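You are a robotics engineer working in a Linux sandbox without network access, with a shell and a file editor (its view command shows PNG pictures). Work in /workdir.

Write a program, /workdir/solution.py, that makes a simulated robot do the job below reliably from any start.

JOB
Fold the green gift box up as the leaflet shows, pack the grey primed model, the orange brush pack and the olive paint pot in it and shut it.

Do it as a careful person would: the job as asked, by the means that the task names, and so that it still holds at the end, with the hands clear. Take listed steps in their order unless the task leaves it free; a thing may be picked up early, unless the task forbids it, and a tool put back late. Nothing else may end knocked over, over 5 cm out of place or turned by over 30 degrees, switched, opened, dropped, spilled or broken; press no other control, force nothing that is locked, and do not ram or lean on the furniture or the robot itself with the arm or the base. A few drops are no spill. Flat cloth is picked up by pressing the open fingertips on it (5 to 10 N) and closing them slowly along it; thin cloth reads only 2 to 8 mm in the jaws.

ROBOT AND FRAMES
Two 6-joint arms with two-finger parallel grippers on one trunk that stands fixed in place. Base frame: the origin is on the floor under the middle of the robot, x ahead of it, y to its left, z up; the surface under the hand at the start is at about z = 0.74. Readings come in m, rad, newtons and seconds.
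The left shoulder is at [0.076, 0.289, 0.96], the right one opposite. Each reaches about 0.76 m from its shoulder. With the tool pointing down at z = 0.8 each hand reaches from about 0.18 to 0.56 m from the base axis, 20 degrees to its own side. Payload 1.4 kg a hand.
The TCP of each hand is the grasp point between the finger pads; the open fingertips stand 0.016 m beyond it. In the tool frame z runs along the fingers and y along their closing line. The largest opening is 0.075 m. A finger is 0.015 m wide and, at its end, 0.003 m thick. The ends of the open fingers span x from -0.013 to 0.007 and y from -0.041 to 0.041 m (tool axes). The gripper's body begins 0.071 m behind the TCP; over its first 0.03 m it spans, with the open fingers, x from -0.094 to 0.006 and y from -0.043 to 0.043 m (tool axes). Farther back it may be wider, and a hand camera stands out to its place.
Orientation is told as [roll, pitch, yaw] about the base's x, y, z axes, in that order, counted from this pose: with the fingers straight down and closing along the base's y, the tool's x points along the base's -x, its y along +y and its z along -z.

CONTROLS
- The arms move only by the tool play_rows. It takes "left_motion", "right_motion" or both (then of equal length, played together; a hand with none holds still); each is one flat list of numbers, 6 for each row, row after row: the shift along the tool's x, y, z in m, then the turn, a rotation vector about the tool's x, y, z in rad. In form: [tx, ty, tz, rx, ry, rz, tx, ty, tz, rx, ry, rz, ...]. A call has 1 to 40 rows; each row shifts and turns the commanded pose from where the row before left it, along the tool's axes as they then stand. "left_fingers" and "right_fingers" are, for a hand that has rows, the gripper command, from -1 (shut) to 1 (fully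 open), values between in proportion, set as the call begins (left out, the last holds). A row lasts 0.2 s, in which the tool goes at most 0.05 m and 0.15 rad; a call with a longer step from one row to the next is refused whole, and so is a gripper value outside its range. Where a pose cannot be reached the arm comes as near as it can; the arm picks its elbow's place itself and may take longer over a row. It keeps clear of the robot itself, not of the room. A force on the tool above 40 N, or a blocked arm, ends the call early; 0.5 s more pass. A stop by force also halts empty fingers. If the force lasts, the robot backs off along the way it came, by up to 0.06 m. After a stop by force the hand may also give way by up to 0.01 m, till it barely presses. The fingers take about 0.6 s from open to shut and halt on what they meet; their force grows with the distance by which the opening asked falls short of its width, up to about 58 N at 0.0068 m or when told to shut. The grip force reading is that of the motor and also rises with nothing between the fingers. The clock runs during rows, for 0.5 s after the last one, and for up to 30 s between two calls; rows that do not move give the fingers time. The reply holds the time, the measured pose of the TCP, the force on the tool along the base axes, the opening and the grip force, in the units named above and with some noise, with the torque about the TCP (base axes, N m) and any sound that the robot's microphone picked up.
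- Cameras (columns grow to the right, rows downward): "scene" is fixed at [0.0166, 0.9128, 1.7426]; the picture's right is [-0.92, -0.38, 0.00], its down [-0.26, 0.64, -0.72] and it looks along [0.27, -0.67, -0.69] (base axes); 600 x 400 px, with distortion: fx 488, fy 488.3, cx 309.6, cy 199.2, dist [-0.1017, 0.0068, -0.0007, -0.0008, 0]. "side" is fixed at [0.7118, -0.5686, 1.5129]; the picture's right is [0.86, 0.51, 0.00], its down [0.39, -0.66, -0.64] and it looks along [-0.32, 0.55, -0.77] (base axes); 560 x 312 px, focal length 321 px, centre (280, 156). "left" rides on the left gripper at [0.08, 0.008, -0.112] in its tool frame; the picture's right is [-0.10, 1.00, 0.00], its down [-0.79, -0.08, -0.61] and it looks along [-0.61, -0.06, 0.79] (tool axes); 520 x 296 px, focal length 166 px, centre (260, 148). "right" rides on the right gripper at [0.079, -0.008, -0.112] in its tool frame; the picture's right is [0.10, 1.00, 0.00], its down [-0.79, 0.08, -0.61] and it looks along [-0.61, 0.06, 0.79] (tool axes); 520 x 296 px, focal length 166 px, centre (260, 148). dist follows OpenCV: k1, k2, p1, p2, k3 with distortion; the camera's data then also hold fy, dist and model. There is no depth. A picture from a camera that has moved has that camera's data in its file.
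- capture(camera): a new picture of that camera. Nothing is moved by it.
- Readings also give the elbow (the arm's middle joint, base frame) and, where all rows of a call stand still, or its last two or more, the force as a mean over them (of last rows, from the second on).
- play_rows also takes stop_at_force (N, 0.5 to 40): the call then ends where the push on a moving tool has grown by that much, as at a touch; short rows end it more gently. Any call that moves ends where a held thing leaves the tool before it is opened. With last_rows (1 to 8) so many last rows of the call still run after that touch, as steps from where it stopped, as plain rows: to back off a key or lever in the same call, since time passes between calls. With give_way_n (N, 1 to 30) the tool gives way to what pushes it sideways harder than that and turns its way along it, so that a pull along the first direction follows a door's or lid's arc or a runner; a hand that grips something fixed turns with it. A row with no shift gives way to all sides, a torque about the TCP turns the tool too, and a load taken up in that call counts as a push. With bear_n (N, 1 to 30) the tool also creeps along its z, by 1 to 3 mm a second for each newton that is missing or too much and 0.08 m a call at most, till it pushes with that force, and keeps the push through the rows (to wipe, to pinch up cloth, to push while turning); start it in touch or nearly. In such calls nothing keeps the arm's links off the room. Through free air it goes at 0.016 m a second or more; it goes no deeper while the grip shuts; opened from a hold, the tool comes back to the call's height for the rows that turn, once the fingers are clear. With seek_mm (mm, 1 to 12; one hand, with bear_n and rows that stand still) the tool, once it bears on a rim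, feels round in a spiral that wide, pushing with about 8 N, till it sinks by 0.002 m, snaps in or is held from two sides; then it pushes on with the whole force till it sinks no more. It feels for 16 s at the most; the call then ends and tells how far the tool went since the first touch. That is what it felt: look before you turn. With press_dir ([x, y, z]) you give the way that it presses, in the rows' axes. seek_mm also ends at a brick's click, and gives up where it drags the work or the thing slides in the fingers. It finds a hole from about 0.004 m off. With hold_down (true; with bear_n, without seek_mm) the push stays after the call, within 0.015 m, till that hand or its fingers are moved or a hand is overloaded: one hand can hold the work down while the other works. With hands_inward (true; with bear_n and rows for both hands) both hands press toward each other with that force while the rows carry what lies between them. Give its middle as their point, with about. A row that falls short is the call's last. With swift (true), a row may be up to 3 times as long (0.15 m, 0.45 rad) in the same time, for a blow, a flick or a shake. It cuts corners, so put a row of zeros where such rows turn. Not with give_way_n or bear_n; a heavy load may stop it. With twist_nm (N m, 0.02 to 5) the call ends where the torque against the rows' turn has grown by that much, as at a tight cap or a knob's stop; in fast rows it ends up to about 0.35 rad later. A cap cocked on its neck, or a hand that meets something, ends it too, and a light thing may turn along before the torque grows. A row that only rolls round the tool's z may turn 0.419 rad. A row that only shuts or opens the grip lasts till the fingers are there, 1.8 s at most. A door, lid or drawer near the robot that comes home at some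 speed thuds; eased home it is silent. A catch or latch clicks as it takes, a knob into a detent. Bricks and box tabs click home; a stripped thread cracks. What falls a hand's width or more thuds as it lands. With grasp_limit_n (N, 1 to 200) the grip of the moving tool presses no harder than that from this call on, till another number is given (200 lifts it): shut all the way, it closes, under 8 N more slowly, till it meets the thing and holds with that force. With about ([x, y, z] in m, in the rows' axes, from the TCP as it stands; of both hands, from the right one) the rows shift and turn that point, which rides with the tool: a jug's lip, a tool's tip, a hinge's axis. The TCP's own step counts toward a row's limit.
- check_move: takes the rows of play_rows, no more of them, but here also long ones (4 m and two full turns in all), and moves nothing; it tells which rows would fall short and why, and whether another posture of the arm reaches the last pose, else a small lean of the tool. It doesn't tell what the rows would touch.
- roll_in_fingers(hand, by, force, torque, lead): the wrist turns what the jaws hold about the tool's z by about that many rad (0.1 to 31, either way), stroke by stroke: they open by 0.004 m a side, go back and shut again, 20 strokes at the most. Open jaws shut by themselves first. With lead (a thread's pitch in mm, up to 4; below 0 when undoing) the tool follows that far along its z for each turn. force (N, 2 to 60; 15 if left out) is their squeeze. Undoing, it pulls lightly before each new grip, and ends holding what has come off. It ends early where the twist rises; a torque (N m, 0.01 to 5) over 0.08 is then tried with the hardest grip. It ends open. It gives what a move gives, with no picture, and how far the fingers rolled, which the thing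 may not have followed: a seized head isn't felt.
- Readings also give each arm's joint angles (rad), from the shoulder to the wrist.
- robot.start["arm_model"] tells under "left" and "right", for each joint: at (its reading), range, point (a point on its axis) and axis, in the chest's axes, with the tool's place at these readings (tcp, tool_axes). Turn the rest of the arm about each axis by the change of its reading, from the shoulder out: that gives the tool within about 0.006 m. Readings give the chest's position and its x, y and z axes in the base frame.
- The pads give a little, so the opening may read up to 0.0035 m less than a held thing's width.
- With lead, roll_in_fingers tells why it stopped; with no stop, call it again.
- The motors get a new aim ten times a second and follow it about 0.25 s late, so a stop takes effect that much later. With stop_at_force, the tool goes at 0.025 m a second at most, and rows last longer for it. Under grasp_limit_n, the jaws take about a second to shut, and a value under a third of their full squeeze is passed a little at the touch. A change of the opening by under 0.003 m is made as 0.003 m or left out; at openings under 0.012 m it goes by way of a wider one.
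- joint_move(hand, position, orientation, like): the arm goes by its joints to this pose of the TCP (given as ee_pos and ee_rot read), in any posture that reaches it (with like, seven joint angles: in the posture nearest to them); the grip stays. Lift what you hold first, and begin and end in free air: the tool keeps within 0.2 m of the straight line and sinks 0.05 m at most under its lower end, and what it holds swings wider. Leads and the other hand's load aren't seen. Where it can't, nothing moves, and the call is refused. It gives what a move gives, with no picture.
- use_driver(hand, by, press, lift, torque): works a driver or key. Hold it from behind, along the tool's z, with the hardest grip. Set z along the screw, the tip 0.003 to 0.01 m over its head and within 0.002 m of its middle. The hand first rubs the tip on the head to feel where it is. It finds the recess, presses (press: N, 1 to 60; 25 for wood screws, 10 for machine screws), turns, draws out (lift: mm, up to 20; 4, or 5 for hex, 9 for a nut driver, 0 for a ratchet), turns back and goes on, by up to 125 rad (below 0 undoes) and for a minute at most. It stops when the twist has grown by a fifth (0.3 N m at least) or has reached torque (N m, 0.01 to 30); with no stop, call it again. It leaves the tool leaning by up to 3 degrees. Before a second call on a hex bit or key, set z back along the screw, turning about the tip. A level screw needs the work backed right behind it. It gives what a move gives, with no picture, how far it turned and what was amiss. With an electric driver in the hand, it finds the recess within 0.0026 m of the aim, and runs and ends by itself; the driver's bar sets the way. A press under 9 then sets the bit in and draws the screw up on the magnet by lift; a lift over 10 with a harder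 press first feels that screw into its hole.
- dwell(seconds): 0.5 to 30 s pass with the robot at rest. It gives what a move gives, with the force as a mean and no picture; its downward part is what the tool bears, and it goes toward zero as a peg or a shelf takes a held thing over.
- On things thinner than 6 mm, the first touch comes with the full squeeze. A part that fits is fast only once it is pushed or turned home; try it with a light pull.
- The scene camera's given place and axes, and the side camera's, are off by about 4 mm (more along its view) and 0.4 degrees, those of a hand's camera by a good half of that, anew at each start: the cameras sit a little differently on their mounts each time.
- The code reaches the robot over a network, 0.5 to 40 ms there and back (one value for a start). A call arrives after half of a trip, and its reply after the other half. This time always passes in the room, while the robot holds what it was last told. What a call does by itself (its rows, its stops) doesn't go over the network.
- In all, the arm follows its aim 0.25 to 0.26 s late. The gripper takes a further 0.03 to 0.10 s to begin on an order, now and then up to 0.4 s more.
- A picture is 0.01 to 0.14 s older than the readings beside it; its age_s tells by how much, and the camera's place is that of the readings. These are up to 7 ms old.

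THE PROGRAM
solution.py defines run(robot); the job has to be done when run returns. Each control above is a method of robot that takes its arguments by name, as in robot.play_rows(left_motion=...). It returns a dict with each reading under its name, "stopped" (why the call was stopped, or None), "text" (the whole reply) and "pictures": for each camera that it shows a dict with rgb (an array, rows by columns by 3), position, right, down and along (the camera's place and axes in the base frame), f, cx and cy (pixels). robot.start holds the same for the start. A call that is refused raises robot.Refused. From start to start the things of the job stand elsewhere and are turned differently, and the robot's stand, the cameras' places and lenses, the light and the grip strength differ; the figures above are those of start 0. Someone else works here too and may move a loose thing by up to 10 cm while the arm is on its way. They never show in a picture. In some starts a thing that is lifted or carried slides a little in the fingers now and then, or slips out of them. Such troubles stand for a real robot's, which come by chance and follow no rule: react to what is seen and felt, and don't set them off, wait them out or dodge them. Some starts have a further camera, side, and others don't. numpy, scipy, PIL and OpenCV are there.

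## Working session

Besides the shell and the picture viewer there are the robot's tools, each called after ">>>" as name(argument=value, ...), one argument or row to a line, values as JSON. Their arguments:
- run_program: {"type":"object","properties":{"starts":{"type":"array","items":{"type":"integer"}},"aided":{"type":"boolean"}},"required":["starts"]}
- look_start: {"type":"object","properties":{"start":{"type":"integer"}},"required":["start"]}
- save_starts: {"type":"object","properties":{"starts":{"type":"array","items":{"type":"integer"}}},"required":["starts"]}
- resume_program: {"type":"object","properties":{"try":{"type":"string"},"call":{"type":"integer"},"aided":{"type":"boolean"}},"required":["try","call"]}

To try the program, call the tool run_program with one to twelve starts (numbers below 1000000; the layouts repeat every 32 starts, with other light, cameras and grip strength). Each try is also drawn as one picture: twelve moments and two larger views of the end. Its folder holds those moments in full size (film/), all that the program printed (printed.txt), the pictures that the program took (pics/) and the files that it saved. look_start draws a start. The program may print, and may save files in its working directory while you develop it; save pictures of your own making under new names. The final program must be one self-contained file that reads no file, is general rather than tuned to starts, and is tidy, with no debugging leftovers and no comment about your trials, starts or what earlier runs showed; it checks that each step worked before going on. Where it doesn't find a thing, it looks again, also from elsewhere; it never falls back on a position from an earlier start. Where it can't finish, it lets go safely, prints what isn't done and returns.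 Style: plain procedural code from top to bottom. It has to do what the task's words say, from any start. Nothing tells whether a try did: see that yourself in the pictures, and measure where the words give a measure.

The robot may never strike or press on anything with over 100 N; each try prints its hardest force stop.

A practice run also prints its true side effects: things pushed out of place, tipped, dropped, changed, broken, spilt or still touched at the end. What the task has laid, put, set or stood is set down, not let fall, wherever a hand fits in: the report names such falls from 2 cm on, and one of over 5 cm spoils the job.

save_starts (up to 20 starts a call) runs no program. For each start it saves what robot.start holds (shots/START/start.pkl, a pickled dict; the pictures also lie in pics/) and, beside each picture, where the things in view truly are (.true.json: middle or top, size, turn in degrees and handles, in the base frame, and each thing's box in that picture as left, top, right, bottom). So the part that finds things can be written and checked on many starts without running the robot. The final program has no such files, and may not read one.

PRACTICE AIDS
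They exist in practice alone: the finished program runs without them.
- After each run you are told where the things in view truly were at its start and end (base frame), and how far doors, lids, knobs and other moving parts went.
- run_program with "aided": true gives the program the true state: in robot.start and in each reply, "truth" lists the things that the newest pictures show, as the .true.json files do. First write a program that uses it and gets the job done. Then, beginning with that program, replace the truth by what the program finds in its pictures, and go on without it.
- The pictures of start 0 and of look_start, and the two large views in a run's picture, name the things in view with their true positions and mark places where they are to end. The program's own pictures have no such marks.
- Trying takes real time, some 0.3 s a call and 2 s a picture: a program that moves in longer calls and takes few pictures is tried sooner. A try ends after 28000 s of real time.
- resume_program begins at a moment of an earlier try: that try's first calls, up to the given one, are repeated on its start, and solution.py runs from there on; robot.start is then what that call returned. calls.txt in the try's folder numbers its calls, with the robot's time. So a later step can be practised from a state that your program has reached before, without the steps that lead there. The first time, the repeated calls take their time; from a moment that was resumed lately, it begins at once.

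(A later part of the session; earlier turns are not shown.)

```bash
cd /workdir; cat src/a_arm.py src/b_card.py
```

```text
"""Folds the green gift box as its leaflet shows, packs the model, the brush pack and the paint pot, and shuts it."""
from types import SimpleNamespace

import cv2
import numpy as np
from scipy import ndimage
from scipy.optimize import least_squares
from scipy.spatial.transform import Rotation

TABLE = 0.74
UP = np.array([0.0, 0.0, 1.0])
DOWNWARD = np.diag([-1.0, 1, -1])
SIDE = {'left': 1.0, 'right': -1.0}
OTHER = {'left': 'right', 'right': 'left'}
NOTHING = np.zeros((0, 4))


class Miss(Exception):
    """An attempt went wrong; the step may be tried again."""


class GiveUp(Exception):
    """The job cannot be finished."""


# ---------------------------------------------------------------- geometry

def turn(axis, angle):
    angle = np.asarray(angle, float)
    M = np.zeros(angle.shape + (3, 3))
    i, j = (axis + 1) % 3, (axis + 2) % 3
    M[..., axis, axis] = 1
    M[..., i, i] = M[..., j, j] = np.cos(angle)
    M[..., j, i] = np.sin(angle)
    M[..., i, j] = -np.sin(angle)
    return M


def apply(M, v):
    return (M @ np.asarray(v, float)[..., None])[..., 0]


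def inverse(M):
    return np.swapaxes(M, -1, -2)


def length(v):
    return np.linalg.norm(v, axis=-1)


def wrap(angle):
    return (angle + np.pi) % (2 * np.pi) - np.pi


def cos(degrees):
    return np.cos(np.radians(degrees))


def sin(degrees):
    return np.sin(np.radians(degrees))


def grid(*lists):
    return [g.ravel() for g in np.meshgrid(*lists, indexing='ij')]


def lying(pose):
    """The axes and the origin of something that lies on the table at (x, y, yaw)."""
    pose = np.asarray(pose, float)
    return turn(2, pose[..., 2]), pose * [1, 1, 0] + TABLE * UP


def carried(points, pose):
    M, origin = lying(pose)
    return np.asarray(points) @ inverse(M) + origin[..., None, :]


def spheres(points, radius):
    return np.c_[points, np.full(len(points), radius)]


def gap(a, b):
    """Least distance from each set of spheres in a to all spheres in b."""
    a, b = np.float32(a), np.float32(b).reshape(-1, 4)
    square = (a[..., :3] ** 2).sum(-1)[..., None] + (b[:, :3] ** 2).sum(-1) - 2 * a[..., :3] @ b[:, :3].T
    return ((np.sqrt(np.maximum(square, 0)) - b[:, 3]).min(-1, initial=1) - a[..., 3]).min(-1)


# ---------------------------------------------------------------- the arms

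LOW = np.array([-2.5, -1.536, -1.536, -1.536, -1.536, -2.059])
HIGH = np.array([2.5, 2.059, 1.483, 1.536, 1.536, 2.059])
STIFFNESS = np.array([80.0, 80, 80, 10, 10, 10])
FRICTION = np.array([0.6, 0.8, 0.8, 0.08, 0.08, 0.08])
FLEX = np.array([0, 0.0008, 0.0012, 0.010, 0.008, 0])
LINK_WEIGHTS = np.array([1.47, 0.98, 0.47, 0.4, 0.5]) * 9.81
WRIST_TO_TCP = np.array([0.1663, 0, -0.044])
WRIST_TO_TOOL = np.array([[0, 0, 1.0], [0, 1, 0], [-1, 0, 0]])
TIP = np.array([-0.0015, 0, 0.016])
# Spheres in the tool frame (mm): x, y, z, radius, and 0 for one sphere, 1 for one on each jaw, 2 for a fixed pair.
HAND_BALLS = np.array([(2, 0, 12, 8, 1), (4, 6, -14, 9, 1), (6, 20, -58, 9, 1), (-35, 12, -25, 12, 1), (-78, 22, -56, 11, 1),
                       (-19, 40, -88, 10, 2), (-80, 31, -85, 14, 2), (-44, 0, -115, 28, 0), (-43, 0, -156, 33, 0),
                       (8, 0, -133, 10, 0), (42, 0, -124, 10, 0), (90, 0, -123, 15, 0)])
FINGER_BALLS, ARM_BALLS = 8, 7


def shoulder(hand):
    return np.array([0.06, 0.3 * SIDE[hand], 0.96])


def chain(hand, q):
    """TCP position and axes, and each joint's place and axis, for any array of joint angles."""
    R1 = turn(2, q[..., 0])
    R2 = R1 @ turn(1, q[..., 1])
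    R3 = R2 @ turn(1, q[..., 2])
    R4 = R3 @ turn(1, q[..., 3])
    R5 = R4 @ turn(2, q[..., 4])
    R6 = R5 @ turn(0, q[..., 5])
    p2 = shoulder(hand) + R1 @ [0.02, 0, 0]
    p3 = p2 + R2 @ [0, 0, 0.264]
    p4 = p3 + R3 @ [0.245, 0, 0.06]
    p5 = p4 + R4 @ [0.074, 0, 0]
    places = np.stack([shoulder(hand) + 0 * p2, p2, p3, p4, p5, p5], -2)
    axes = np.stack([R1[..., 2], R1[..., 1], R1[..., 1], R1[..., 1], R4[..., 2], R6[..., 0]], -2)
    return p5 + R6 @ WRIST_TO_TCP, R6 @ WRIST_TO_TOOL, places, axes, (R3, R4, R5)


def forward(hand, q):
    return chain(hand, q)[:2]


def backward(hand, p, R):
    """Joint angles for a pose of the TCP."""
    R6 = R @ WRIST_TO_TOOL.T
    w = p - R6 @ WRIST_TO_TCP - shoulder(hand)
    q1 = np.arctan2(w[..., 1], w[..., 0])
    M = turn(2, -q1) @ R6
    q5 = np.arcsin(np.clip(M[..., 1, 0], -1, 1))
    pitch = np.arctan2(-M[..., 2, 0], M[..., 0, 0])
    N = inverse(turn(1, pitch) @ turn(2, q5)) @ M
    x = np.hypot(w[..., 0], w[..., 1]) - 0.02 - 0.074 * np.cos(pitch)
    z = w[..., 2] + 0.074 * np.sin(pitch)
    upper, fore = 0.264, np.hypot(0.245, 0.06)
    bend = np.arccos(np.clip((x * x + z * z - upper ** 2 - fore ** 2) / (2 * upper * fore), -1, 1))
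    q2 = np.arctan2(x, z) - np.arctan2(fore * np.sin(bend), upper + fore * np.cos(bend))
    q3 = bend - np.arctan2(0.245, 0.06)
    return np.stack([q1, q2, q3, pitch - q2 - q3, q5, np.arctan2(N[..., 2, 1], N[..., 1, 1])], -1)


def joint_room(q):
    """Distance (rad) to the nearest joint limit or to the stretched elbow."""
    return np.minimum(np.minimum(q - LOW, HIGH - q).min(-1), 0.5 * (q[..., 2] + 1.1))


def sag(R, places, axes):
    """Angles by which the joints give under the arm's own weight, unseen by the motors."""
    centres = np.concatenate([(places[..., 1:4, :] + places[..., 2:5, :]) / 2,
                              places[..., 4:5, :] + R[..., None, :, 2] * np.array([[0.02], [0.085]])], -2)
    borne = np.triu(np.ones((6, 5)), -1) * LINK_WEIGHTS
    lever = borne @ centres - borne.sum(1)[:, None] * places
    return FLEX * (lever[..., 0] * axes[..., 1] - lever[..., 1] * axes[..., 0])


def aim(S, hand, point, R, tip, force):
    """Joint readings that put the tool's point tip at point, and the command that makes it push with force there."""
    q = backward(hand, point - apply(R, tip), R)
    _, R, places, axes, _ = chain(hand, q)
    torque = apply(np.cross(axes, point[..., None, :] - places), force)
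    rest = q - S.offset[hand] - sag(R, places, axes) + FLEX * torque
    return rest, rest + torque / STIFFNESS


def read_pose(S, hand):
    roll, pitch, yaw = S.reply[hand + '_ee_rot']
    return np.array(S.reply[hand + '_ee_pos']), turn(2, yaw) @ turn(1, pitch) @ turn(0, roll) @ DOWNWARD


def read_joints(S, hand):
    return backward(hand, *read_pose(S, hand))


def bent_joints(S, hand, q):
    """The joint readings q with what weight and load add to them, but without the joints' own offsets."""
    return q + sag(*chain(hand, q)[1:4]) - FLEX * STIFFNESS * (S.command[hand] - q)


def felt(S, hand, tip=TIP):
    """Where the tool's point tip is, and the force it pushes with, from how far the joints lag."""
    p, R, places, axes, _ = chain(hand, bent_joints(S, hand, read_joints(S, hand)) + S.offset[hand])
    levers = np.cross(axes, p + R @ tip - places) / FRICTION[:, None]
    return p + R @ tip, np.linalg.lstsq(levers, STIFFNESS * (S.command[hand] - read_joints(S, hand)) / FRICTION, rcond=None)[0]


def width(S, hand):
    return S.reply[hand + '_gripper_width']


def balls(hand, q, opening):
    """The hand and the forearm as spheres: rows of x, y, z, radius."""
    p, R, P, _, (R3, R4, R5) = chain(hand, q)
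    groups = [(p, R, [(x, s * (y + 500 * opening * (kind == 1)), z, r) for x, y, z, r, kind in HAND_BALLS for s in (1, -1)[:1 + (kind > 0)]]),
              (P[..., 4, :], R5, [(0, 0, -5, 30), (0, 0, 68, 36)]), (P[..., 3, :], R4, [(15, 0, 5, 50)]),
              (P[..., 2, :], R3, [(220, 0, 60, 44), (160, 0, 57, 38), (100, 0, 50, 40), (40, 0, 50, 60)])]
    centres = np.concatenate([origin[..., None, :] + np.array(rows)[:, :3] / 1000 @ inverse(M) for origin, M, rows in groups], -2)
    radii = np.array([row[3] / 1000 for _, _, rows in groups for row in rows])
    return np.concatenate([centres, np.broadcast_to(radii[:, None], centres.shape[:-1] + (1,))], -1)


def plate_gap(points):
    """Distance to the plate that carries the two shoulders."""
    d = np.maximum([-0.3, -0.433, 0.797] - points, points - [0.163, 0.433, 0.87])
    return length(np.maximum(d, 0)) + np.minimum(d.max(-1), 0)


def body_gap(hand, a):
    return np.minimum((plate_gap(a[..., :3]) - a[..., 3]).min(-1), gap(a[..., :-3, :], [0.07, 0.3 * SIDE[hand], 0.93, 0.07]))


def finger_gap(q, opening):
    """How far points, given in the tool frame, are outside the fingers."""
    x, y, z = q[..., 0], np.abs(q[..., 1]) - opening / 2, q[..., 2]
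    return np.max([z - 0.016, x + 0.07 * z - 0.0071, (z - x - 0.025) / 1.414, (y + 0.36 * z - 0.0088) / 1.063, -y - (opening == 0), -z - 0.071], 0)


def palm_gap(q):
    """How far points, given in the tool frame, are outside the gripper's body and its camera."""
    body = (np.abs(q - np.float32([-0.044, 0, -0.086])) - np.float32([0.05, 0.043, 0.015])).max(-1)
    return np.min([body] + [length(q - np.float32([x, y, z]) / 1000) - r / 1000 for x, y, z, r, kind in HAND_BALLS if not kind], 0)


# ---------------------------------------------------------------- the card

CARD = 0.0028
# Half of the blank (mm): each panel's parent, a point of its crease with the way outward (degrees), and its outline.
HALF_PANELS = {
    'floor': (None, (0, 0, 0), [(0, -76.6), (91.4, -76.6), (91.4, 76.6), (0, 76.6)]),
    'side': ('floor', (91.4, 0, 0), [(91.4, -74), (139.5, -74), (139.5, 74), (91.4, 74)]),
    'front ear': ('side', (116, -73.2, -90), [(94, -73.2), (94, -132), (127, -132), (138, -112), (138, -73.2)]),
    'back ear': ('side', (116, 73.2, 90), [(138, 73.2), (138, 111), (127, 131), (94, 131), (94, 73.2)]),
    'front wall': ('floor', (0, -76.6, -90), [(0, -125.7), (91, -125.7), (91, -76.6), (0, -76.6)]),
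    'wall top': ('front wall', (0, -125.7, -90), [(0, -132.4), (88, -132.4), (88, -125.7), (0, -125.7)]),
    'inner wall': ('wall top', (0, -132.4, -90),
                   [(0, -178), (33, -178), (34, -181), (66, -181), (67, -178), (85, -178), (88, -132.4), (0, -132.4)]),
    'back wall': ('floor', (0, 76.6, 90), [(0, 76.6), (90, 76.6), (90, 125.6), (0, 125.6)]),
    'lid': ('back wall', (0, 125.6, 90), [(0, 125.6), (87, 125.6), (87, 268.4), (0, 268.4)]),
    'wing': ('lid', (87, 212, 0), [(87, 133), (97, 137), (108, 148), (118, 163), (126, 177), (126, 247), (87, 261)]),
    'flap': ('lid', (0, 268.4, 90), [(0, 268.4), (82, 268.4), (70, 309), (0, 309)])}


def inside(outline, points):
    """How far each point lies inside an outline (m)."""
    return np.array([cv2.pointPolygonTest(np.float32(outline[:, :2] * 1000), (x * 1000, y * 1000), True) for x, y, *_ in points]) / 1000


def face_points(outline, spacing):
    x, y = grid(*[np.linspace(a, b, int((b - a) / spacing) + 2) for a, b in zip(outline.min(0)[:2], outline.max(0)[:2])])
    points = np.c_[x, y, 0 * x]
    return points[inside(outline, points) > -0.001]


def make_panels():
    """The blank's panels; 'near' and 'far' are as the robot sees them when the lid lies to its left."""
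    panels = {}
    for name, (parent, (x, y, outward), half) in HALF_PANELS.items():
        half = np.array(half) / 1000
        for sign, prefix in ((1, 'far '), (-1, 'near ')) if half[0, 0] else ((1, ''),):
            outline = (half * [sign, 1])[::sign] if prefix else np.r_[half[1:-1], half[-2:0:-1] * [-1, 1]]
            outline = np.c_[outline, np.zeros(len(outline))]
            panels[prefix + name] = SimpleNamespace(
                parent=prefix + parent if parent == 'side' else parent, crease=np.array([sign * x, y, 0]) / 1000,
                axes=turn(2, np.radians(outward + 180 * (sign < 0 and outward == 0))), outline=outline,
                fine=face_points(outline, 0.007), coarse=face_points(outline, 0.018))
    return panels


PANELS = make_panels()
HINGES = list(PANELS)[1:]


def frames(box, folds):
    """For each panel, the turn and the shift that carry its points from the flat blank to the room.

    Besides the creases' angles, folds may hold 'pitch' and 'roll', by which the floor is tipped up on its front or a side crease."""
    M, origin = lying(box)
    pitch, roll = folds.get('pitch', 0), folds.get('roll', 0)
    tipped, foot = turn(0, np.radians(pitch)) @ turn(1, -np.radians(roll)), np.array([-0.0914 * np.sign(roll), -0.078, 0])
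    placed = {'floor': (M @ tipped, origin + CARD / 2 * UP + M @ (foot - tipped @ foot))}
    for name in HINGES:
        panel = PANELS[name]
        R, t = placed[panel.parent]
        fold = panel.axes @ turn(1, -np.radians(folds[name])) @ panel.axes.T
        placed[name] = R @ fold, t + R @ (panel.crease - fold @ panel.crease)
    return placed


def card_points(box, folds, kind='coarse', without=()):
    return np.concatenate([getattr(PANELS[name], kind) @ R.T + t for name, (R, t) in frames(box, folds).items() if name not in without])


def standing(points):
    return points[points[:, 2] > TABLE + 0.012]


def crease_frame(box, folds, name, own=False):
    """A point of a panel's crease and the axes (out, along, up) there, on the panel's parent or on the panel itself."""
    panel = PANELS[name]
    M, t = frames(box, folds)[name if own else panel.parent]
    return M @ panel.crease + t, M @ panel.axes
```

```bash
cd /workdir; cat src/c_eyes.py src/d_plan.py
```

```text
# ---------------------------------------------------------------- seeing the card

def make_rim():
    """Points along all outlines (panel, place, way outward, whether the edge is cut), and a map of the blank in mm."""
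    chart, rows = np.full((520, 320), -1, np.int32), []
    for k, panel in enumerate(PANELS.values()):
        cv2.fillPoly(chart, [np.int32((panel.outline[:, :2] * 1000 + [160, 200]) * 16)], k, shift=4)
    for k, (name, panel) in enumerate(PANELS.items()):
        kin = [other.outline for n, other in PANELS.items() if n == panel.parent or other.parent == name]
        for a, b in zip(panel.outline, np.roll(panel.outline, -1, 0)):
            outward = np.cross(b - a, UP) / length(b - a)
            for share in np.arange(0.003, length(b - a) - 0.002, 0.006) / length(b - a):
                point = a + share * (b - a)
                rows.append((k, point, outward, all(inside(outline, [point + 0.0035 * outward])[0] < 0 for outline in kin)))
    return SimpleNamespace(**dict(zip(('panel', 'point', 'outward', 'cut'), map(np.array, zip(*rows))))), chart


def carries(hinge, name):
    return name is not None and (name == hinge or carries(hinge, PANELS[name].parent))


RIM, CHART = make_rim()
CARRIES = np.array([[carries(hinge, name) for hinge in HINGES] for name in PANELS])


def place_camera(S, view):
    p, R = forward(view.hand, view.joints + S.offset[view.hand])
    shift, axes = S.mount[view.hand]
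    view.position, view.axes = p + R @ shift, R @ axes


def take_view(S, hand):
    """A picture of a hand's camera, with the colour cast taken out, and the camera's place."""
    picture, (shift, axes) = S.robot.capture(camera=hand)['pictures'][hand], S.given_mount[hand]
    R = np.c_[picture['right'], picture['down'], picture['along']] @ axes.T
    view = SimpleNamespace(hand=hand, joints=bent_joints(S, hand, backward(hand, picture['position'] - R @ shift, R)), f=picture['f'],
                           centre=np.array([picture['cx'], picture['cy']]) - 0.5, rgb=cv2.GaussianBlur(np.float32(picture['rgb']), (0, 0), 0.6))
    place_camera(S, view)
    if hand not in S.white:
        x, y = grid(np.arange(0.3, 0.55, 0.004), np.arange(-0.3, 0.5, 0.004))
        colours = sample(view.rgb, pixels(view, np.c_[x, y, 0 * x + TABLE]))
        S.white[hand] = np.median(colours[colours.min(1) > 0.75 * np.percentile(colours.min(1), 98)], 0) / 190
    view.rgb /= S.white[hand]
    red, green, blue = cv2.split(view.rgb)
    dark = np.uint8((view.rgb.max(-1) < 80) & (green - red < 0.1 * green + 3))
    view.excess, view.green = green - red, (green - np.maximum(red, 0.8 * blue)) / (green + 15)
    view.brown = cv2.GaussianBlur(0.62 * red + 0.17 * green - 0.79 * blue, (0, 0), 0.6)
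    view.clear = np.float32(1 - cv2.dilate(cv2.erode(dark, np.ones((5, 5))), np.ones((9, 9))))
    return view


def pixels(view, points):
    local = (points - view.position) @ view.axes
    return np.where(local[..., 2:] > 0.02, view.f * local[..., :2] / np.maximum(local[..., 2:], 0.02) + view.centre, -1000)


def rays(view, uv):
    return np.concatenate([(uv - view.centre) / view.f, np.ones(uv.shape[:-1] + (1,))], -1) @ view.axes.T


def sample(image, uv):
    """An image's values at any array of pixel places; 0 outside it."""
    rows = np.float32(uv).reshape(-1, uv.shape[-2], 2)
    values = [cv2.remap(image, part, None, cv2.INTER_LINEAR) for part in np.array_split(rows, len(rows) // 30000 + 1)]
    return np.concatenate(values).reshape(uv.shape[:-1] + image.shape[2:])


def depth_of_card(view, uv, M, t):
    """For each pixel and panel, the depth at which the pixel's ray meets the panel, or infinity."""
    eye, ray = apply(inverse(M), view.position - t)[:, None], rays(view, uv) @ M
    depth = -eye[..., 2] / np.where(np.abs(ray[..., 2]) < 1e-6, 1e-6, ray[..., 2])
    x, y = np.clip((eye[..., :2] + depth[..., None] * ray[..., :2]) * 1000 + [160.5, 200.5], 0, [319, 519]).astype(int).transpose(2, 0, 1)
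    return np.where((CHART[y, x] == np.arange(len(M))[:, None]) & (depth > 0), depth, np.inf).T


def expected_edges(view, placed, among=None):
    """The points of the outlines that should show, with their pixels and the way outward in the picture.

    They show where the green ends against the room, or as a brown line where a cut edge faces up to the light. Crowded points weigh less."""
    M, t = map(np.array, zip(*placed.values()))
    k = np.arange(len(RIM.panel)) if among is None else among
    A, points = M[RIM.panel[k]], apply(M[RIM.panel[k]], RIM.point[k]) + t[RIM.panel[k]]
    outward, sight = apply(A, RIM.outward[k]), (view.position - points) / length(view.position - points)[:, None]
    line = RIM.cut[k] & (outward[:, 2] > 0.45) & ((sight * outward).sum(-1) > 0.3)
    points = points + A[..., 2] * (np.sign((sight * A[..., 2]).sum(-1)) * ~line)[:, None] * CARD / 2
    uv = pixels(view, points)
    normal = (pixels(view, points + 0.001 * np.cross(A[..., 2], outward)) - uv) @ [[0, 1], [-1, 0]]
    normal /= length(normal)[:, None] + 1e-9
    breadth = ((pixels(view, points + 0.001 * outward) - uv) * normal).sum(-1)
    normal *= np.where(breadth < 0, -1, 1)[:, None]
    here, within, beyond = np.split(depth_of_card(view, np.r_[uv, uv - 3 * normal, uv + 4 * normal], M, t), 3)
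    here[np.arange(len(k)), RIM.panel[k]] = np.inf
    seen = (here.min(1) > (points - view.position) @ view.axes[:, 2] - 0.004) & (np.abs(uv - view.centre).max(-1) < 900)
    seen &= line | (within.min(1) < 9) & (beyond.min(1) > 9) & (np.abs(breadth) > 0.08)
    seen &= sample(view.clear, uv[:, None] + normal[:, None] * [[-3], [0], [3]]).min(-1) > 0.9
    crowd = np.maximum(1 - length(uv[seen, None] - uv[seen]) / 3, 0).sum(1)
    return SimpleNamespace(panel=RIM.panel[k][seen], points=points[seen], uv=uv[seen], normal=normal[seen], line=line[seen], weight=1 / crowd)


def edge_offsets(view, edges, reach):
    """How far outward (pixels) of each expected edge the real one lies; nan where there is none."""
    if not len(edges.uv):
        return np.zeros(0)
    s = np.arange(-reach - 3.5, reach + 3.6, 0.5)
    uv, k, line = edges.uv[:, None] + edges.normal[:, None] * s[:, None], np.arange(6, len(s) - 6), edges.line[:, None]
    excess, green, brown, clear = [sample(image, uv) for image in (view.excess, view.green, view.brown, view.clear)]
    slope = np.where(line, brown[:, k] - (brown[:, k - 6] + brown[:, k + 6]) / 2, excess[:, k - 2] - excess[:, k + 2])
    ends = (green[:, k - 5] > 0.16) & (np.minimum(green[:, k + 2], green[:, k + 5]) < 0.6 * green[:, k - 5])
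    strength = np.where(line, (brown[:, k] - np.maximum(brown[:, k - 6], brown[:, k + 6])) / 14, ends * slope / (np.maximum(excess[:, k - 5], 0) + 15))
    peak = (slope[:, 1:-1] >= slope[:, :-2]) & (slope[:, 1:-1] >= slope[:, 2:]) & ((clear[:, k] > 0.9) & (strength > 0.2))[:, 1:-1]
    merit = peak * (np.minimum(strength[:, 1:-1], 0.5) + 1 - 0.6 * np.abs(s[k][1:-1]) / reach)
    row, j = np.arange(len(uv)), merit.argmax(1) + 1
    a, b, c = slope[row, j - 1], slope[row, j], slope[row, j + 1]
    return np.where(merit.max(1) > 0, s[k][j] + 0.25 * (c - a) / np.maximum(2 * b - a - c, 1e-3), np.nan)


def agreement(views, box, folds, reach=1.5, among=None):
    """For each panel, how many of its edge points are found where they should be, and how many should be seen."""
    found, due, placed = np.zeros(len(PANELS)), np.zeros(len(PANELS)), frames(box, folds)
    for view in views:
        edges = expected_edges(view, placed, among)
        match = np.nan_to_num(np.exp(-(edge_offsets(view, edges, 1.5 * reach) / reach) ** 2 / 2))
        found += np.bincount(edges.panel, edges.weight * match, len(PANELS))
        due += np.bincount(edges.panel, edges.weight, len(PANELS))
    return found, due


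def fit_card(views, box, folds, spread, camera_spread, reaches):
    """Fits the box's pose, the creases' angles and small shifts of the cameras to the green edges in the views.

    spread gives how unsure the pose (m, m, rad) and each angle (rad) are, camera_spread a camera's place and turn."""
    count = 3 + len(HINGES)
    prior = np.r_[spread, np.tile(np.repeat(camera_spread, 3), len(views))] ** -2.0
    x, fit = np.zeros(len(prior)), SimpleNamespace()
    for reach in (*reaches, None):
        fit.box, fit.folds = box + x[:3], {**folds, **{name: folds[name] + np.degrees(a) for name, a in zip(HINGES, x[3:])}}
        fit.views = [SimpleNamespace(**{**vars(view), 'position': view.position + d[:3], 'axes': Rotation.from_rotvec(d[3:]).as_matrix() @ view.axes})
                     for view, d in zip(views, x[count:].reshape(-1, 6))]
        if reach is None:
            fit.found, fit.due = agreement(fit.views, fit.box, fit.folds)
            fit.merit = (1.4 * fit.found - 0.4 * fit.due).sum()
            return fit
        placed, rows = frames(fit.box, fit.folds), []
        pivots = np.array([placed[name][0] @ PANELS[name].crease + placed[name][1] for name in HINGES])
        axes = np.array([-placed[name][0] @ PANELS[name].axes[:, 1] for name in HINGES])
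        for k, view in enumerate(fit.views):
            edges = expected_edges(view, placed)
            offset, p = edge_offsets(view, edges, reach), edges.points
            g = ((pixels(view, p[:, None] + 1e-5 * np.eye(3)) - edges.uv[:, None]) * edges.normal[:, None]).sum(-1) / 1e-5
            J = np.zeros((len(p), len(x)))
            J[:, :3] = np.c_[g[:, :2], np.cross(p - lying(fit.box)[1], g)[:, 2]]
            J[:, 3:count] = (np.cross(axes, p[:, None] - pivots) * g[:, None]).sum(-1) * CARRIES[edges.panel]
            J[:, count + 6 * k:count + 6 * k + 6] = -np.c_[g, np.cross(p - view.position, g)]
            rows.append([a[np.isfinite(offset)] for a in (J, offset, edges.weight)])
        (J, offset, share), change = map(np.concatenate, zip(*rows)), 0 * x
        for scale in np.geomspace(reach, max(reach / 4, 0.6), 4):
            weight = share / (1 + ((offset - J @ change) / scale) ** 2) ** 2 / max(scale, 0.8) ** 2
            fit.information = J.T @ (J * weight[:, None]) + np.diag(prior)
            change = np.linalg.solve(fit.information, J.T @ (weight * offset) - prior * x)
        x = x + change


def search_box(views, folds, middle, spans, spacing):
    """The pose within spans (m, m, rad) of middle at which the card's outline best parts green from not green."""
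    origin, rim = np.array([0.0, 0, 0]), np.flatnonzero(RIM.cut)[::3]
    M, t = [np.array(a)[RIM.panel[rim]] for a in zip(*frames(origin, folds).values())]
    points, outward = apply(M, RIM.point[rim]) + t - TABLE * UP, apply(M, RIM.outward[rim])
    for spans, size in ((spans, spacing), (spacing * np.array([1, 1, 6]), spacing / 3)):
        boxes = middle + np.stack(grid(*[np.arange(-span, span + 1e-6, d) for span, d in zip(spans, (size, size, 6 * size))]), 1)
        reach, score = 0.004 + 0.6 * size, 0
        for view in views:
            a, b = [pixels(view, carried(points + d * outward, boxes)) for d in (-reach, reach)]
            contrast = np.clip(sample(view.green, a) - sample(view.green, b), -0.2, 0.2)
            score = score + ((contrast - 0.03) * sample(view.clear, a) * sample(view.clear, b)).sum(-1)
        middle = boxes[score.argmax()]
    return middle


def fit_folded(S, views, box, folds):
    """Fits the card from a guess, trying other angles for each crease that has been bent."""
    spread = np.r_[0.02, 0.02, 0.1, np.radians([8 if name in S.creased else 0.7 for name in HINGES])]
    fit = max([fit_card(views, box, folds, spread, (0.0015, 0.004), reaches) for reaches in ((14, 10, 7, 5, 3, 2), (5, 4, 3, 2))], key=lambda f: f.merit)
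    for k, name in enumerate(HINGES):
        if name in S.creased and fit.found[k + 1] <= 0.8 * fit.due[k + 1]:
            among, angles = np.flatnonzero(CARRIES[RIM.panel, k]), np.arange(-50, 125, 4.0)
            scores = [np.dot([1.4, -0.4], np.sum(agreement(fit.views, fit.box, {**fit.folds, name: angle}, 2.5, among), 1)) for angle in angles]
            if abs(angles[np.argmax(scores)] - fit.folds[name]) > 4 and max(scores) > 3:
                other = fit_card(views, fit.box, {**fit.folds, name: angles[np.argmax(scores)]}, spread, (0.0015, 0.004), (5, 4, 3, 2))
                fit = other if other.merit > fit.merit + 3 else fit
    return fit


def sight_blank(S, view, box):
    """Where a camera stands against the flat blank, and how sure that is; None if too little of the blank is in view."""
    box = search_box([view], S.folds, box, (0.05, 0.05, 0.15), 0.0125)
    fit = fit_card([view], box, S.folds, np.full(3 + len(HINGES), 1e-5), (0.03, 0.1), (14, 10, 7, 5, 3, 2, 2))
    if fit.found.sum() < max(30, 0.6 * fit.due.sum()):
        return None
    (M, origin), both = lying(box), np.kron(np.eye(2), turn(2, box[2]))
    doubt = both.T @ np.linalg.inv(fit.information)[-6:, -6:] @ both + np.diag(np.repeat([0.0008, 0.003], 3) ** 2)
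    return SimpleNamespace(hand=view.hand, joints=view.joints, position=(fit.views[0].position - origin) @ M, axes=M.T @ fit.views[0].axes,
                           weight=np.linalg.cholesky(np.linalg.inv(doubt)).T, box=box)


def calibrate(S, rounds):
    """Finds each arm's joint offsets and camera mount, and the blank's pose, from rounds of sightings between which the blank was moved.

    Gives how badly each sighting of the last round fits."""
    def mount(hand, x):
        return S.given_mount[hand][0] + x[6:9], Rotation.from_rotvec(x[9:]).as_matrix() @ S.given_mount[hand][1]

    def misfits(x):
        arms, rows = dict(zip(SIDE, x[:24].reshape(2, 12))), []
        for sightings, box in zip(rounds, x[24:].reshape(-1, 3)):
            M, origin = lying(box)
            for seen in sightings:
                (p, R), (shift, axes) = forward(seen.hand, seen.joints + arms[seen.hand][:6]), mount(seen.hand, arms[seen.hand])
                error = np.r_[(p + R @ shift - origin) @ M - seen.position, Rotation.from_matrix(M.T @ R @ axes @ seen.axes.T).as_rotvec()]
                rows.append(seen.weight @ error)
        return np.r_[np.ravel(rows), x[:24] / np.tile([0.035] * 6 + [0.002] * 3 + [0.004] * 3, 2)]

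    result = least_squares(misfits, np.r_[np.zeros(24), np.ravel([sightings[0].box for sightings in rounds])], loss='soft_l1', x_scale=0.01)
    for hand, arm in zip(SIDE, result.x[:24].reshape(2, 12)):
        S.offset[hand], S.mount[hand] = arm[:6], mount(hand, arm)
    S.box = result.x[-3:]
    return length(result.fun[:-24].reshape(-1, 6))[-len(rounds[-1]):]


# ---------------------------------------------------------------- planning

GOOD = 0.8
LEANS = range(-36, 37, 12)


def step(out, up, tilt=0, push=(0, 0), finger=0, back=0, along=0, folds=None):
    """A pose of the hand in axes (out, along, up), with its jaws across the line 'along'.

    out, up: the working point (mm); tilt: of the fingers toward out (degrees); push: out and up (N), and along;
    finger: the working point's place between the fingertips (mm outward); back: a retreat along the fingers (mm);
    folds: the creases that differ from the present ones at this step."""
    return SimpleNamespace(point=np.array([out, 0, up]) / 1000, tilt=tilt, push=np.array([push[0], along, push[1]], float),
                           finger=finger / 1000, back=back / 1000, folds=folds or {})


def polar(angle, radius, tilt=None, **more):
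    """A step on a panel that stands at this angle to its parent, by default with the fingers in the panel's plane."""
    return step(radius * cos(angle), radius * sin(angle), angle - 90 if tilt is None else tilt, **more)


def make_ways(S, hands, places, steps, flip, lean, cost, opening, tilt=0.0, low_corner=False):
    """One way through the steps for each flip of the camera's side and lean about the jaws' line.

    places has an origin and axes for each step. With low_corner, the working point is the fingertip's lowest corner."""
    points, turns, tips, forces = [], [], [], []
    corner = np.clip(np.sin(lean) * flip / 0.1, -1, 1) * 0.0075 * low_corner
    for (origin, axes), s in zip(places, steps):
        turns.append(axes @ turn(1, -np.radians(s.tilt + tilt)) @ turn(0, lean) @ turn(2, -flip * np.pi / 2) @ DOWNWARD)
        points.append(origin + apply(axes, s.point) - s.back * turns[-1][..., 2])
        tips.append(TIP + np.c_[-corner, flip * s.finger, 0 * corner])
        forces.append(apply(axes, s.push) + 0 * points[-1])
    states = [{**S.folds, **s.folds} for s in steps]
    return SimpleNamespace(hands=hands, box=S.box, poses=[np.stack(a, 1) for a in (points, turns, tips, forces)], opening=opening,
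                           cost=cost + 0 * lean, room=np.ones(len(lean)), states=states,
                           card=np.concatenate([card_points(S.box, folds, 'outline') for folds in states]))


def keep_off_card(S, ways, part, touched=(), opening=0.0, margin=0.0005, states=None):
    """Marks down the ways in which, at these steps, the fingers meet a panel other than the touched ones or the palm meets any."""
    for k in part:
        point, R, tip = [a[:, k] for a in ways.poses[:3]]
        tcp, R = np.float32(point - apply(R, tip)), np.float32(R)
        for folds in states or [ways.states[k]]:
            fine, coarse = card_points(S.box, folds, 'fine', touched), standing(card_points(S.box, folds))
            fine = np.float32(standing(fine[gap(spheres(fine, 0)[:, None], spheres(np.unique(point.round(2), axis=0), 0)) < 0.1]))
            fingers = finger_gap((fine - tcp[:, None]) @ R, opening).min(-1, initial=1)
            palm = palm_gap((np.float32(coarse) - tcp[:, None]) @ R).min(-1, initial=1)
            ways.room = np.minimum(ways.room, (np.minimum(fingers, palm - 0.004) - margin) / 0.003)
    return ways


def crease_ways(S, name, steps, shifts=(0,), leans=LEANS, opening=0.04, hands=SIDE, own=False, flips=(1, -1), best_lean=0):
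    """Ways through steps at a panel's crease, shifted along it (mm); the first shift and best_lean are preferred."""
    shift, flip, lean = grid(np.array(shifts) / 1000, flips, np.radians(leans))
    places = [crease_frame(S.box, {**S.folds, **s.folds}, name, own) for s in steps]
    places = [(origin + shift[:, None] * axes[:, 1], axes) for origin, axes in places]
    cost = 0.4 * np.abs(np.abs(lean) - np.radians(best_lean)) + 2 * np.abs(shift - shift[0])
    return make_ways(S, hands, places, steps, flip, lean, cost, opening, low_corner=PANELS[name].parent == 'floor' and not own)


def hold_ways(S, spots, push, lines=(0, 45, 90, 135), states=None, hands=SIDE, leans=(0, -18, 18, -36, 36)):
    """Ways to pin the card to the table with shut fingers at one of the spots (mm), pushing as given in the box's axes."""
    k, line, flip, lean = grid(np.arange(len(spots)), np.radians(lines), (1, -1), np.radians(leans))
    place = carried(np.c_[spots, np.zeros(len(spots))] / 1000, S.box)[k], turn(2, S.box[2] + line)
    steps = [step(0, 60), step(0, 11), step(0, 3, push=(0, -4)), step(0, 3)]
    ways = make_ways(S, hands, [place] * 4, steps, flip, lean, 0.3 * np.abs(lean), 0.0, low_corner=True)
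    ways.poses[3][:, 3] = turn(2, S.box[2]) @ push
    ways.spot = np.array(spots)[k]
    return keep_off_card(S, keep_off_card(S, ways, [0], margin=0.002), [3], margin=0.004, states=states)


def moved(poses, old, new):
    """Poses that ride along as the box goes from old to new; new may have one pose for each step."""
    (A, a), (B, b) = lying(old), lying(new)
    M = B @ A.T
    return [apply(M, poses[0] - a) + b, M @ poses[1], poses[2], apply(M, poses[3])]


def rate(S, hand, poses, opening, room=1.0, things=()):
    """How well the arm can do each row of poses (GOOD is with ease, 0 not at all), and its spheres as it truly stands and as commanded."""
    points, R, tips, forces = poses
    true = backward(hand, points - apply(R, tips), R)
    backing = np.where((forces[..., 2] < -2.5) & (points[..., 2] < TABLE + 0.07), points[..., 0] - S.edge, 1).min(-1)
    score = np.minimum(np.minimum(room, backing / 0.025), joint_room(true).min(-1) / 0.15 + 0.5)
    k = np.flatnonzero(score > 0)
    joints = np.stack(aim(S, hand, *[a[k] for a in poses]), 1)
    lag = length(np.diff(forward(hand, joints)[0], axis=1)).max((1, 2))
    score[k] = np.min([score[k], joint_room(joints).min((1, 2)) / 0.15, (0.108 - lag) / 0.02], 0)
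    joints[:, 0] = true[k]
    shapes, k = balls(hand, joints[score[k] > 0], opening), k[score[k] > 0]
    bulk = shapes[:, 0, :, FINGER_BALLS:]
    over = (bulk[..., 2] - bulk[..., 3]).min((1, 2)) - TABLE
    clear = np.minimum(wall_gap(S, shapes[:, 0]), gap(shapes[:, 0], np.concatenate([NOTHING, *things]))).min(1)
    score[k] = np.min([score[k], (body_gap(hand, shapes).min((1, 2)) - 0.005) / 0.02, (over - 0.008) / 0.012, clear / 0.01], 0)
    return np.minimum(score, GOOD), dict(zip(k, shapes))


def options(S, sets, box, things=()):
    """The ways of these sets that a hand can do with the box at this pose, the best first."""
    found = []
    for ways in sets:
        poses = moved(ways.poses, ways.box, box)
        for hand in ways.hands:
            score, shapes = rate(S, hand, poses, ways.opening, ways.room, things)
            found += [SimpleNamespace(hand=hand, index=k, box=box, poses=[a[k] for a in poses], opening=ways.opening, shape=shapes[k],
                                      score=score[k], cost=ways.cost[k] / 2, at=None, extra=np.zeros(6)) for k in np.flatnonzero(score > 0)]
    return sorted(found, key=lambda way: way.cost - way.score)


def moved_points(S, points, box):
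    M, origin = lying(S.box)
    return carried(np.atleast_2d(points - origin) @ M, box).reshape(np.shape(points))


def card_room(S, points, box):
    """How well points of the card keep off the robot and the furniture, and the card stays on the table, with the box at this pose."""
    points, middle = moved_points(S, points, box), moved_points(S, card_points(S.box, S.folds), box).mean(0)
    return min((plate_gap(points).min() - 0.004) / 0.015, wall_gap(S, spheres(points, 0)) / 0.012, (min(middle[0], box[0]) - S.edge - 0.035) / 0.03)


def job(work, aid=(), meet=(slice(None), [3]), in_line=(0, 1.0)):
    """Sets of ways for the working hand and for the aiding hand.

    meet: the steps of each at which the hands must keep apart; in_line: an axis of the box, and how far apart along it the hands may push."""
    return SimpleNamespace(work=work, aid=aid, meet=meet, in_line=in_line)


def choose(S, task, box, things=()):
    """The score and the best way, or pair of ways, for a job with the box at this pose."""
    limit = card_room(S, task.work[0].card, box)
    workers = options(S, task.work, box, things) if limit > 0 else []
    if not workers or not task.aid:
        return (min(limit, workers[0].score), workers[:1]) if workers else (0, [])
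    helpers, best, top = options(S, task.aid, box, things), (0, []), -0.5
    axis = turn(2, box[2])[:, task.in_line[0]]
    for way in workers[:40]:
        near = [h for h in helpers if h.hand != way.hand and min(way.score, h.score) - way.cost - h.cost > top
                and abs((h.poses[0][-1] - way.poses[0][2]) @ axis) <= task.in_line[1]][:100]
        if near:
            apart = gap(np.array([h.shape[:, task.meet[1]].reshape(-1, 4) for h in near]), way.shape[:, task.meet[0]])
            for helper, space in zip(near, (apart - 0.008) / 0.022):
                score = min(way.score, helper.score, space)
                if score > 0 and score - way.cost - helper.cost > top:
                    top, best = score - way.cost - helper.cost, (min(score, limit), [way, helper])
    return best
```

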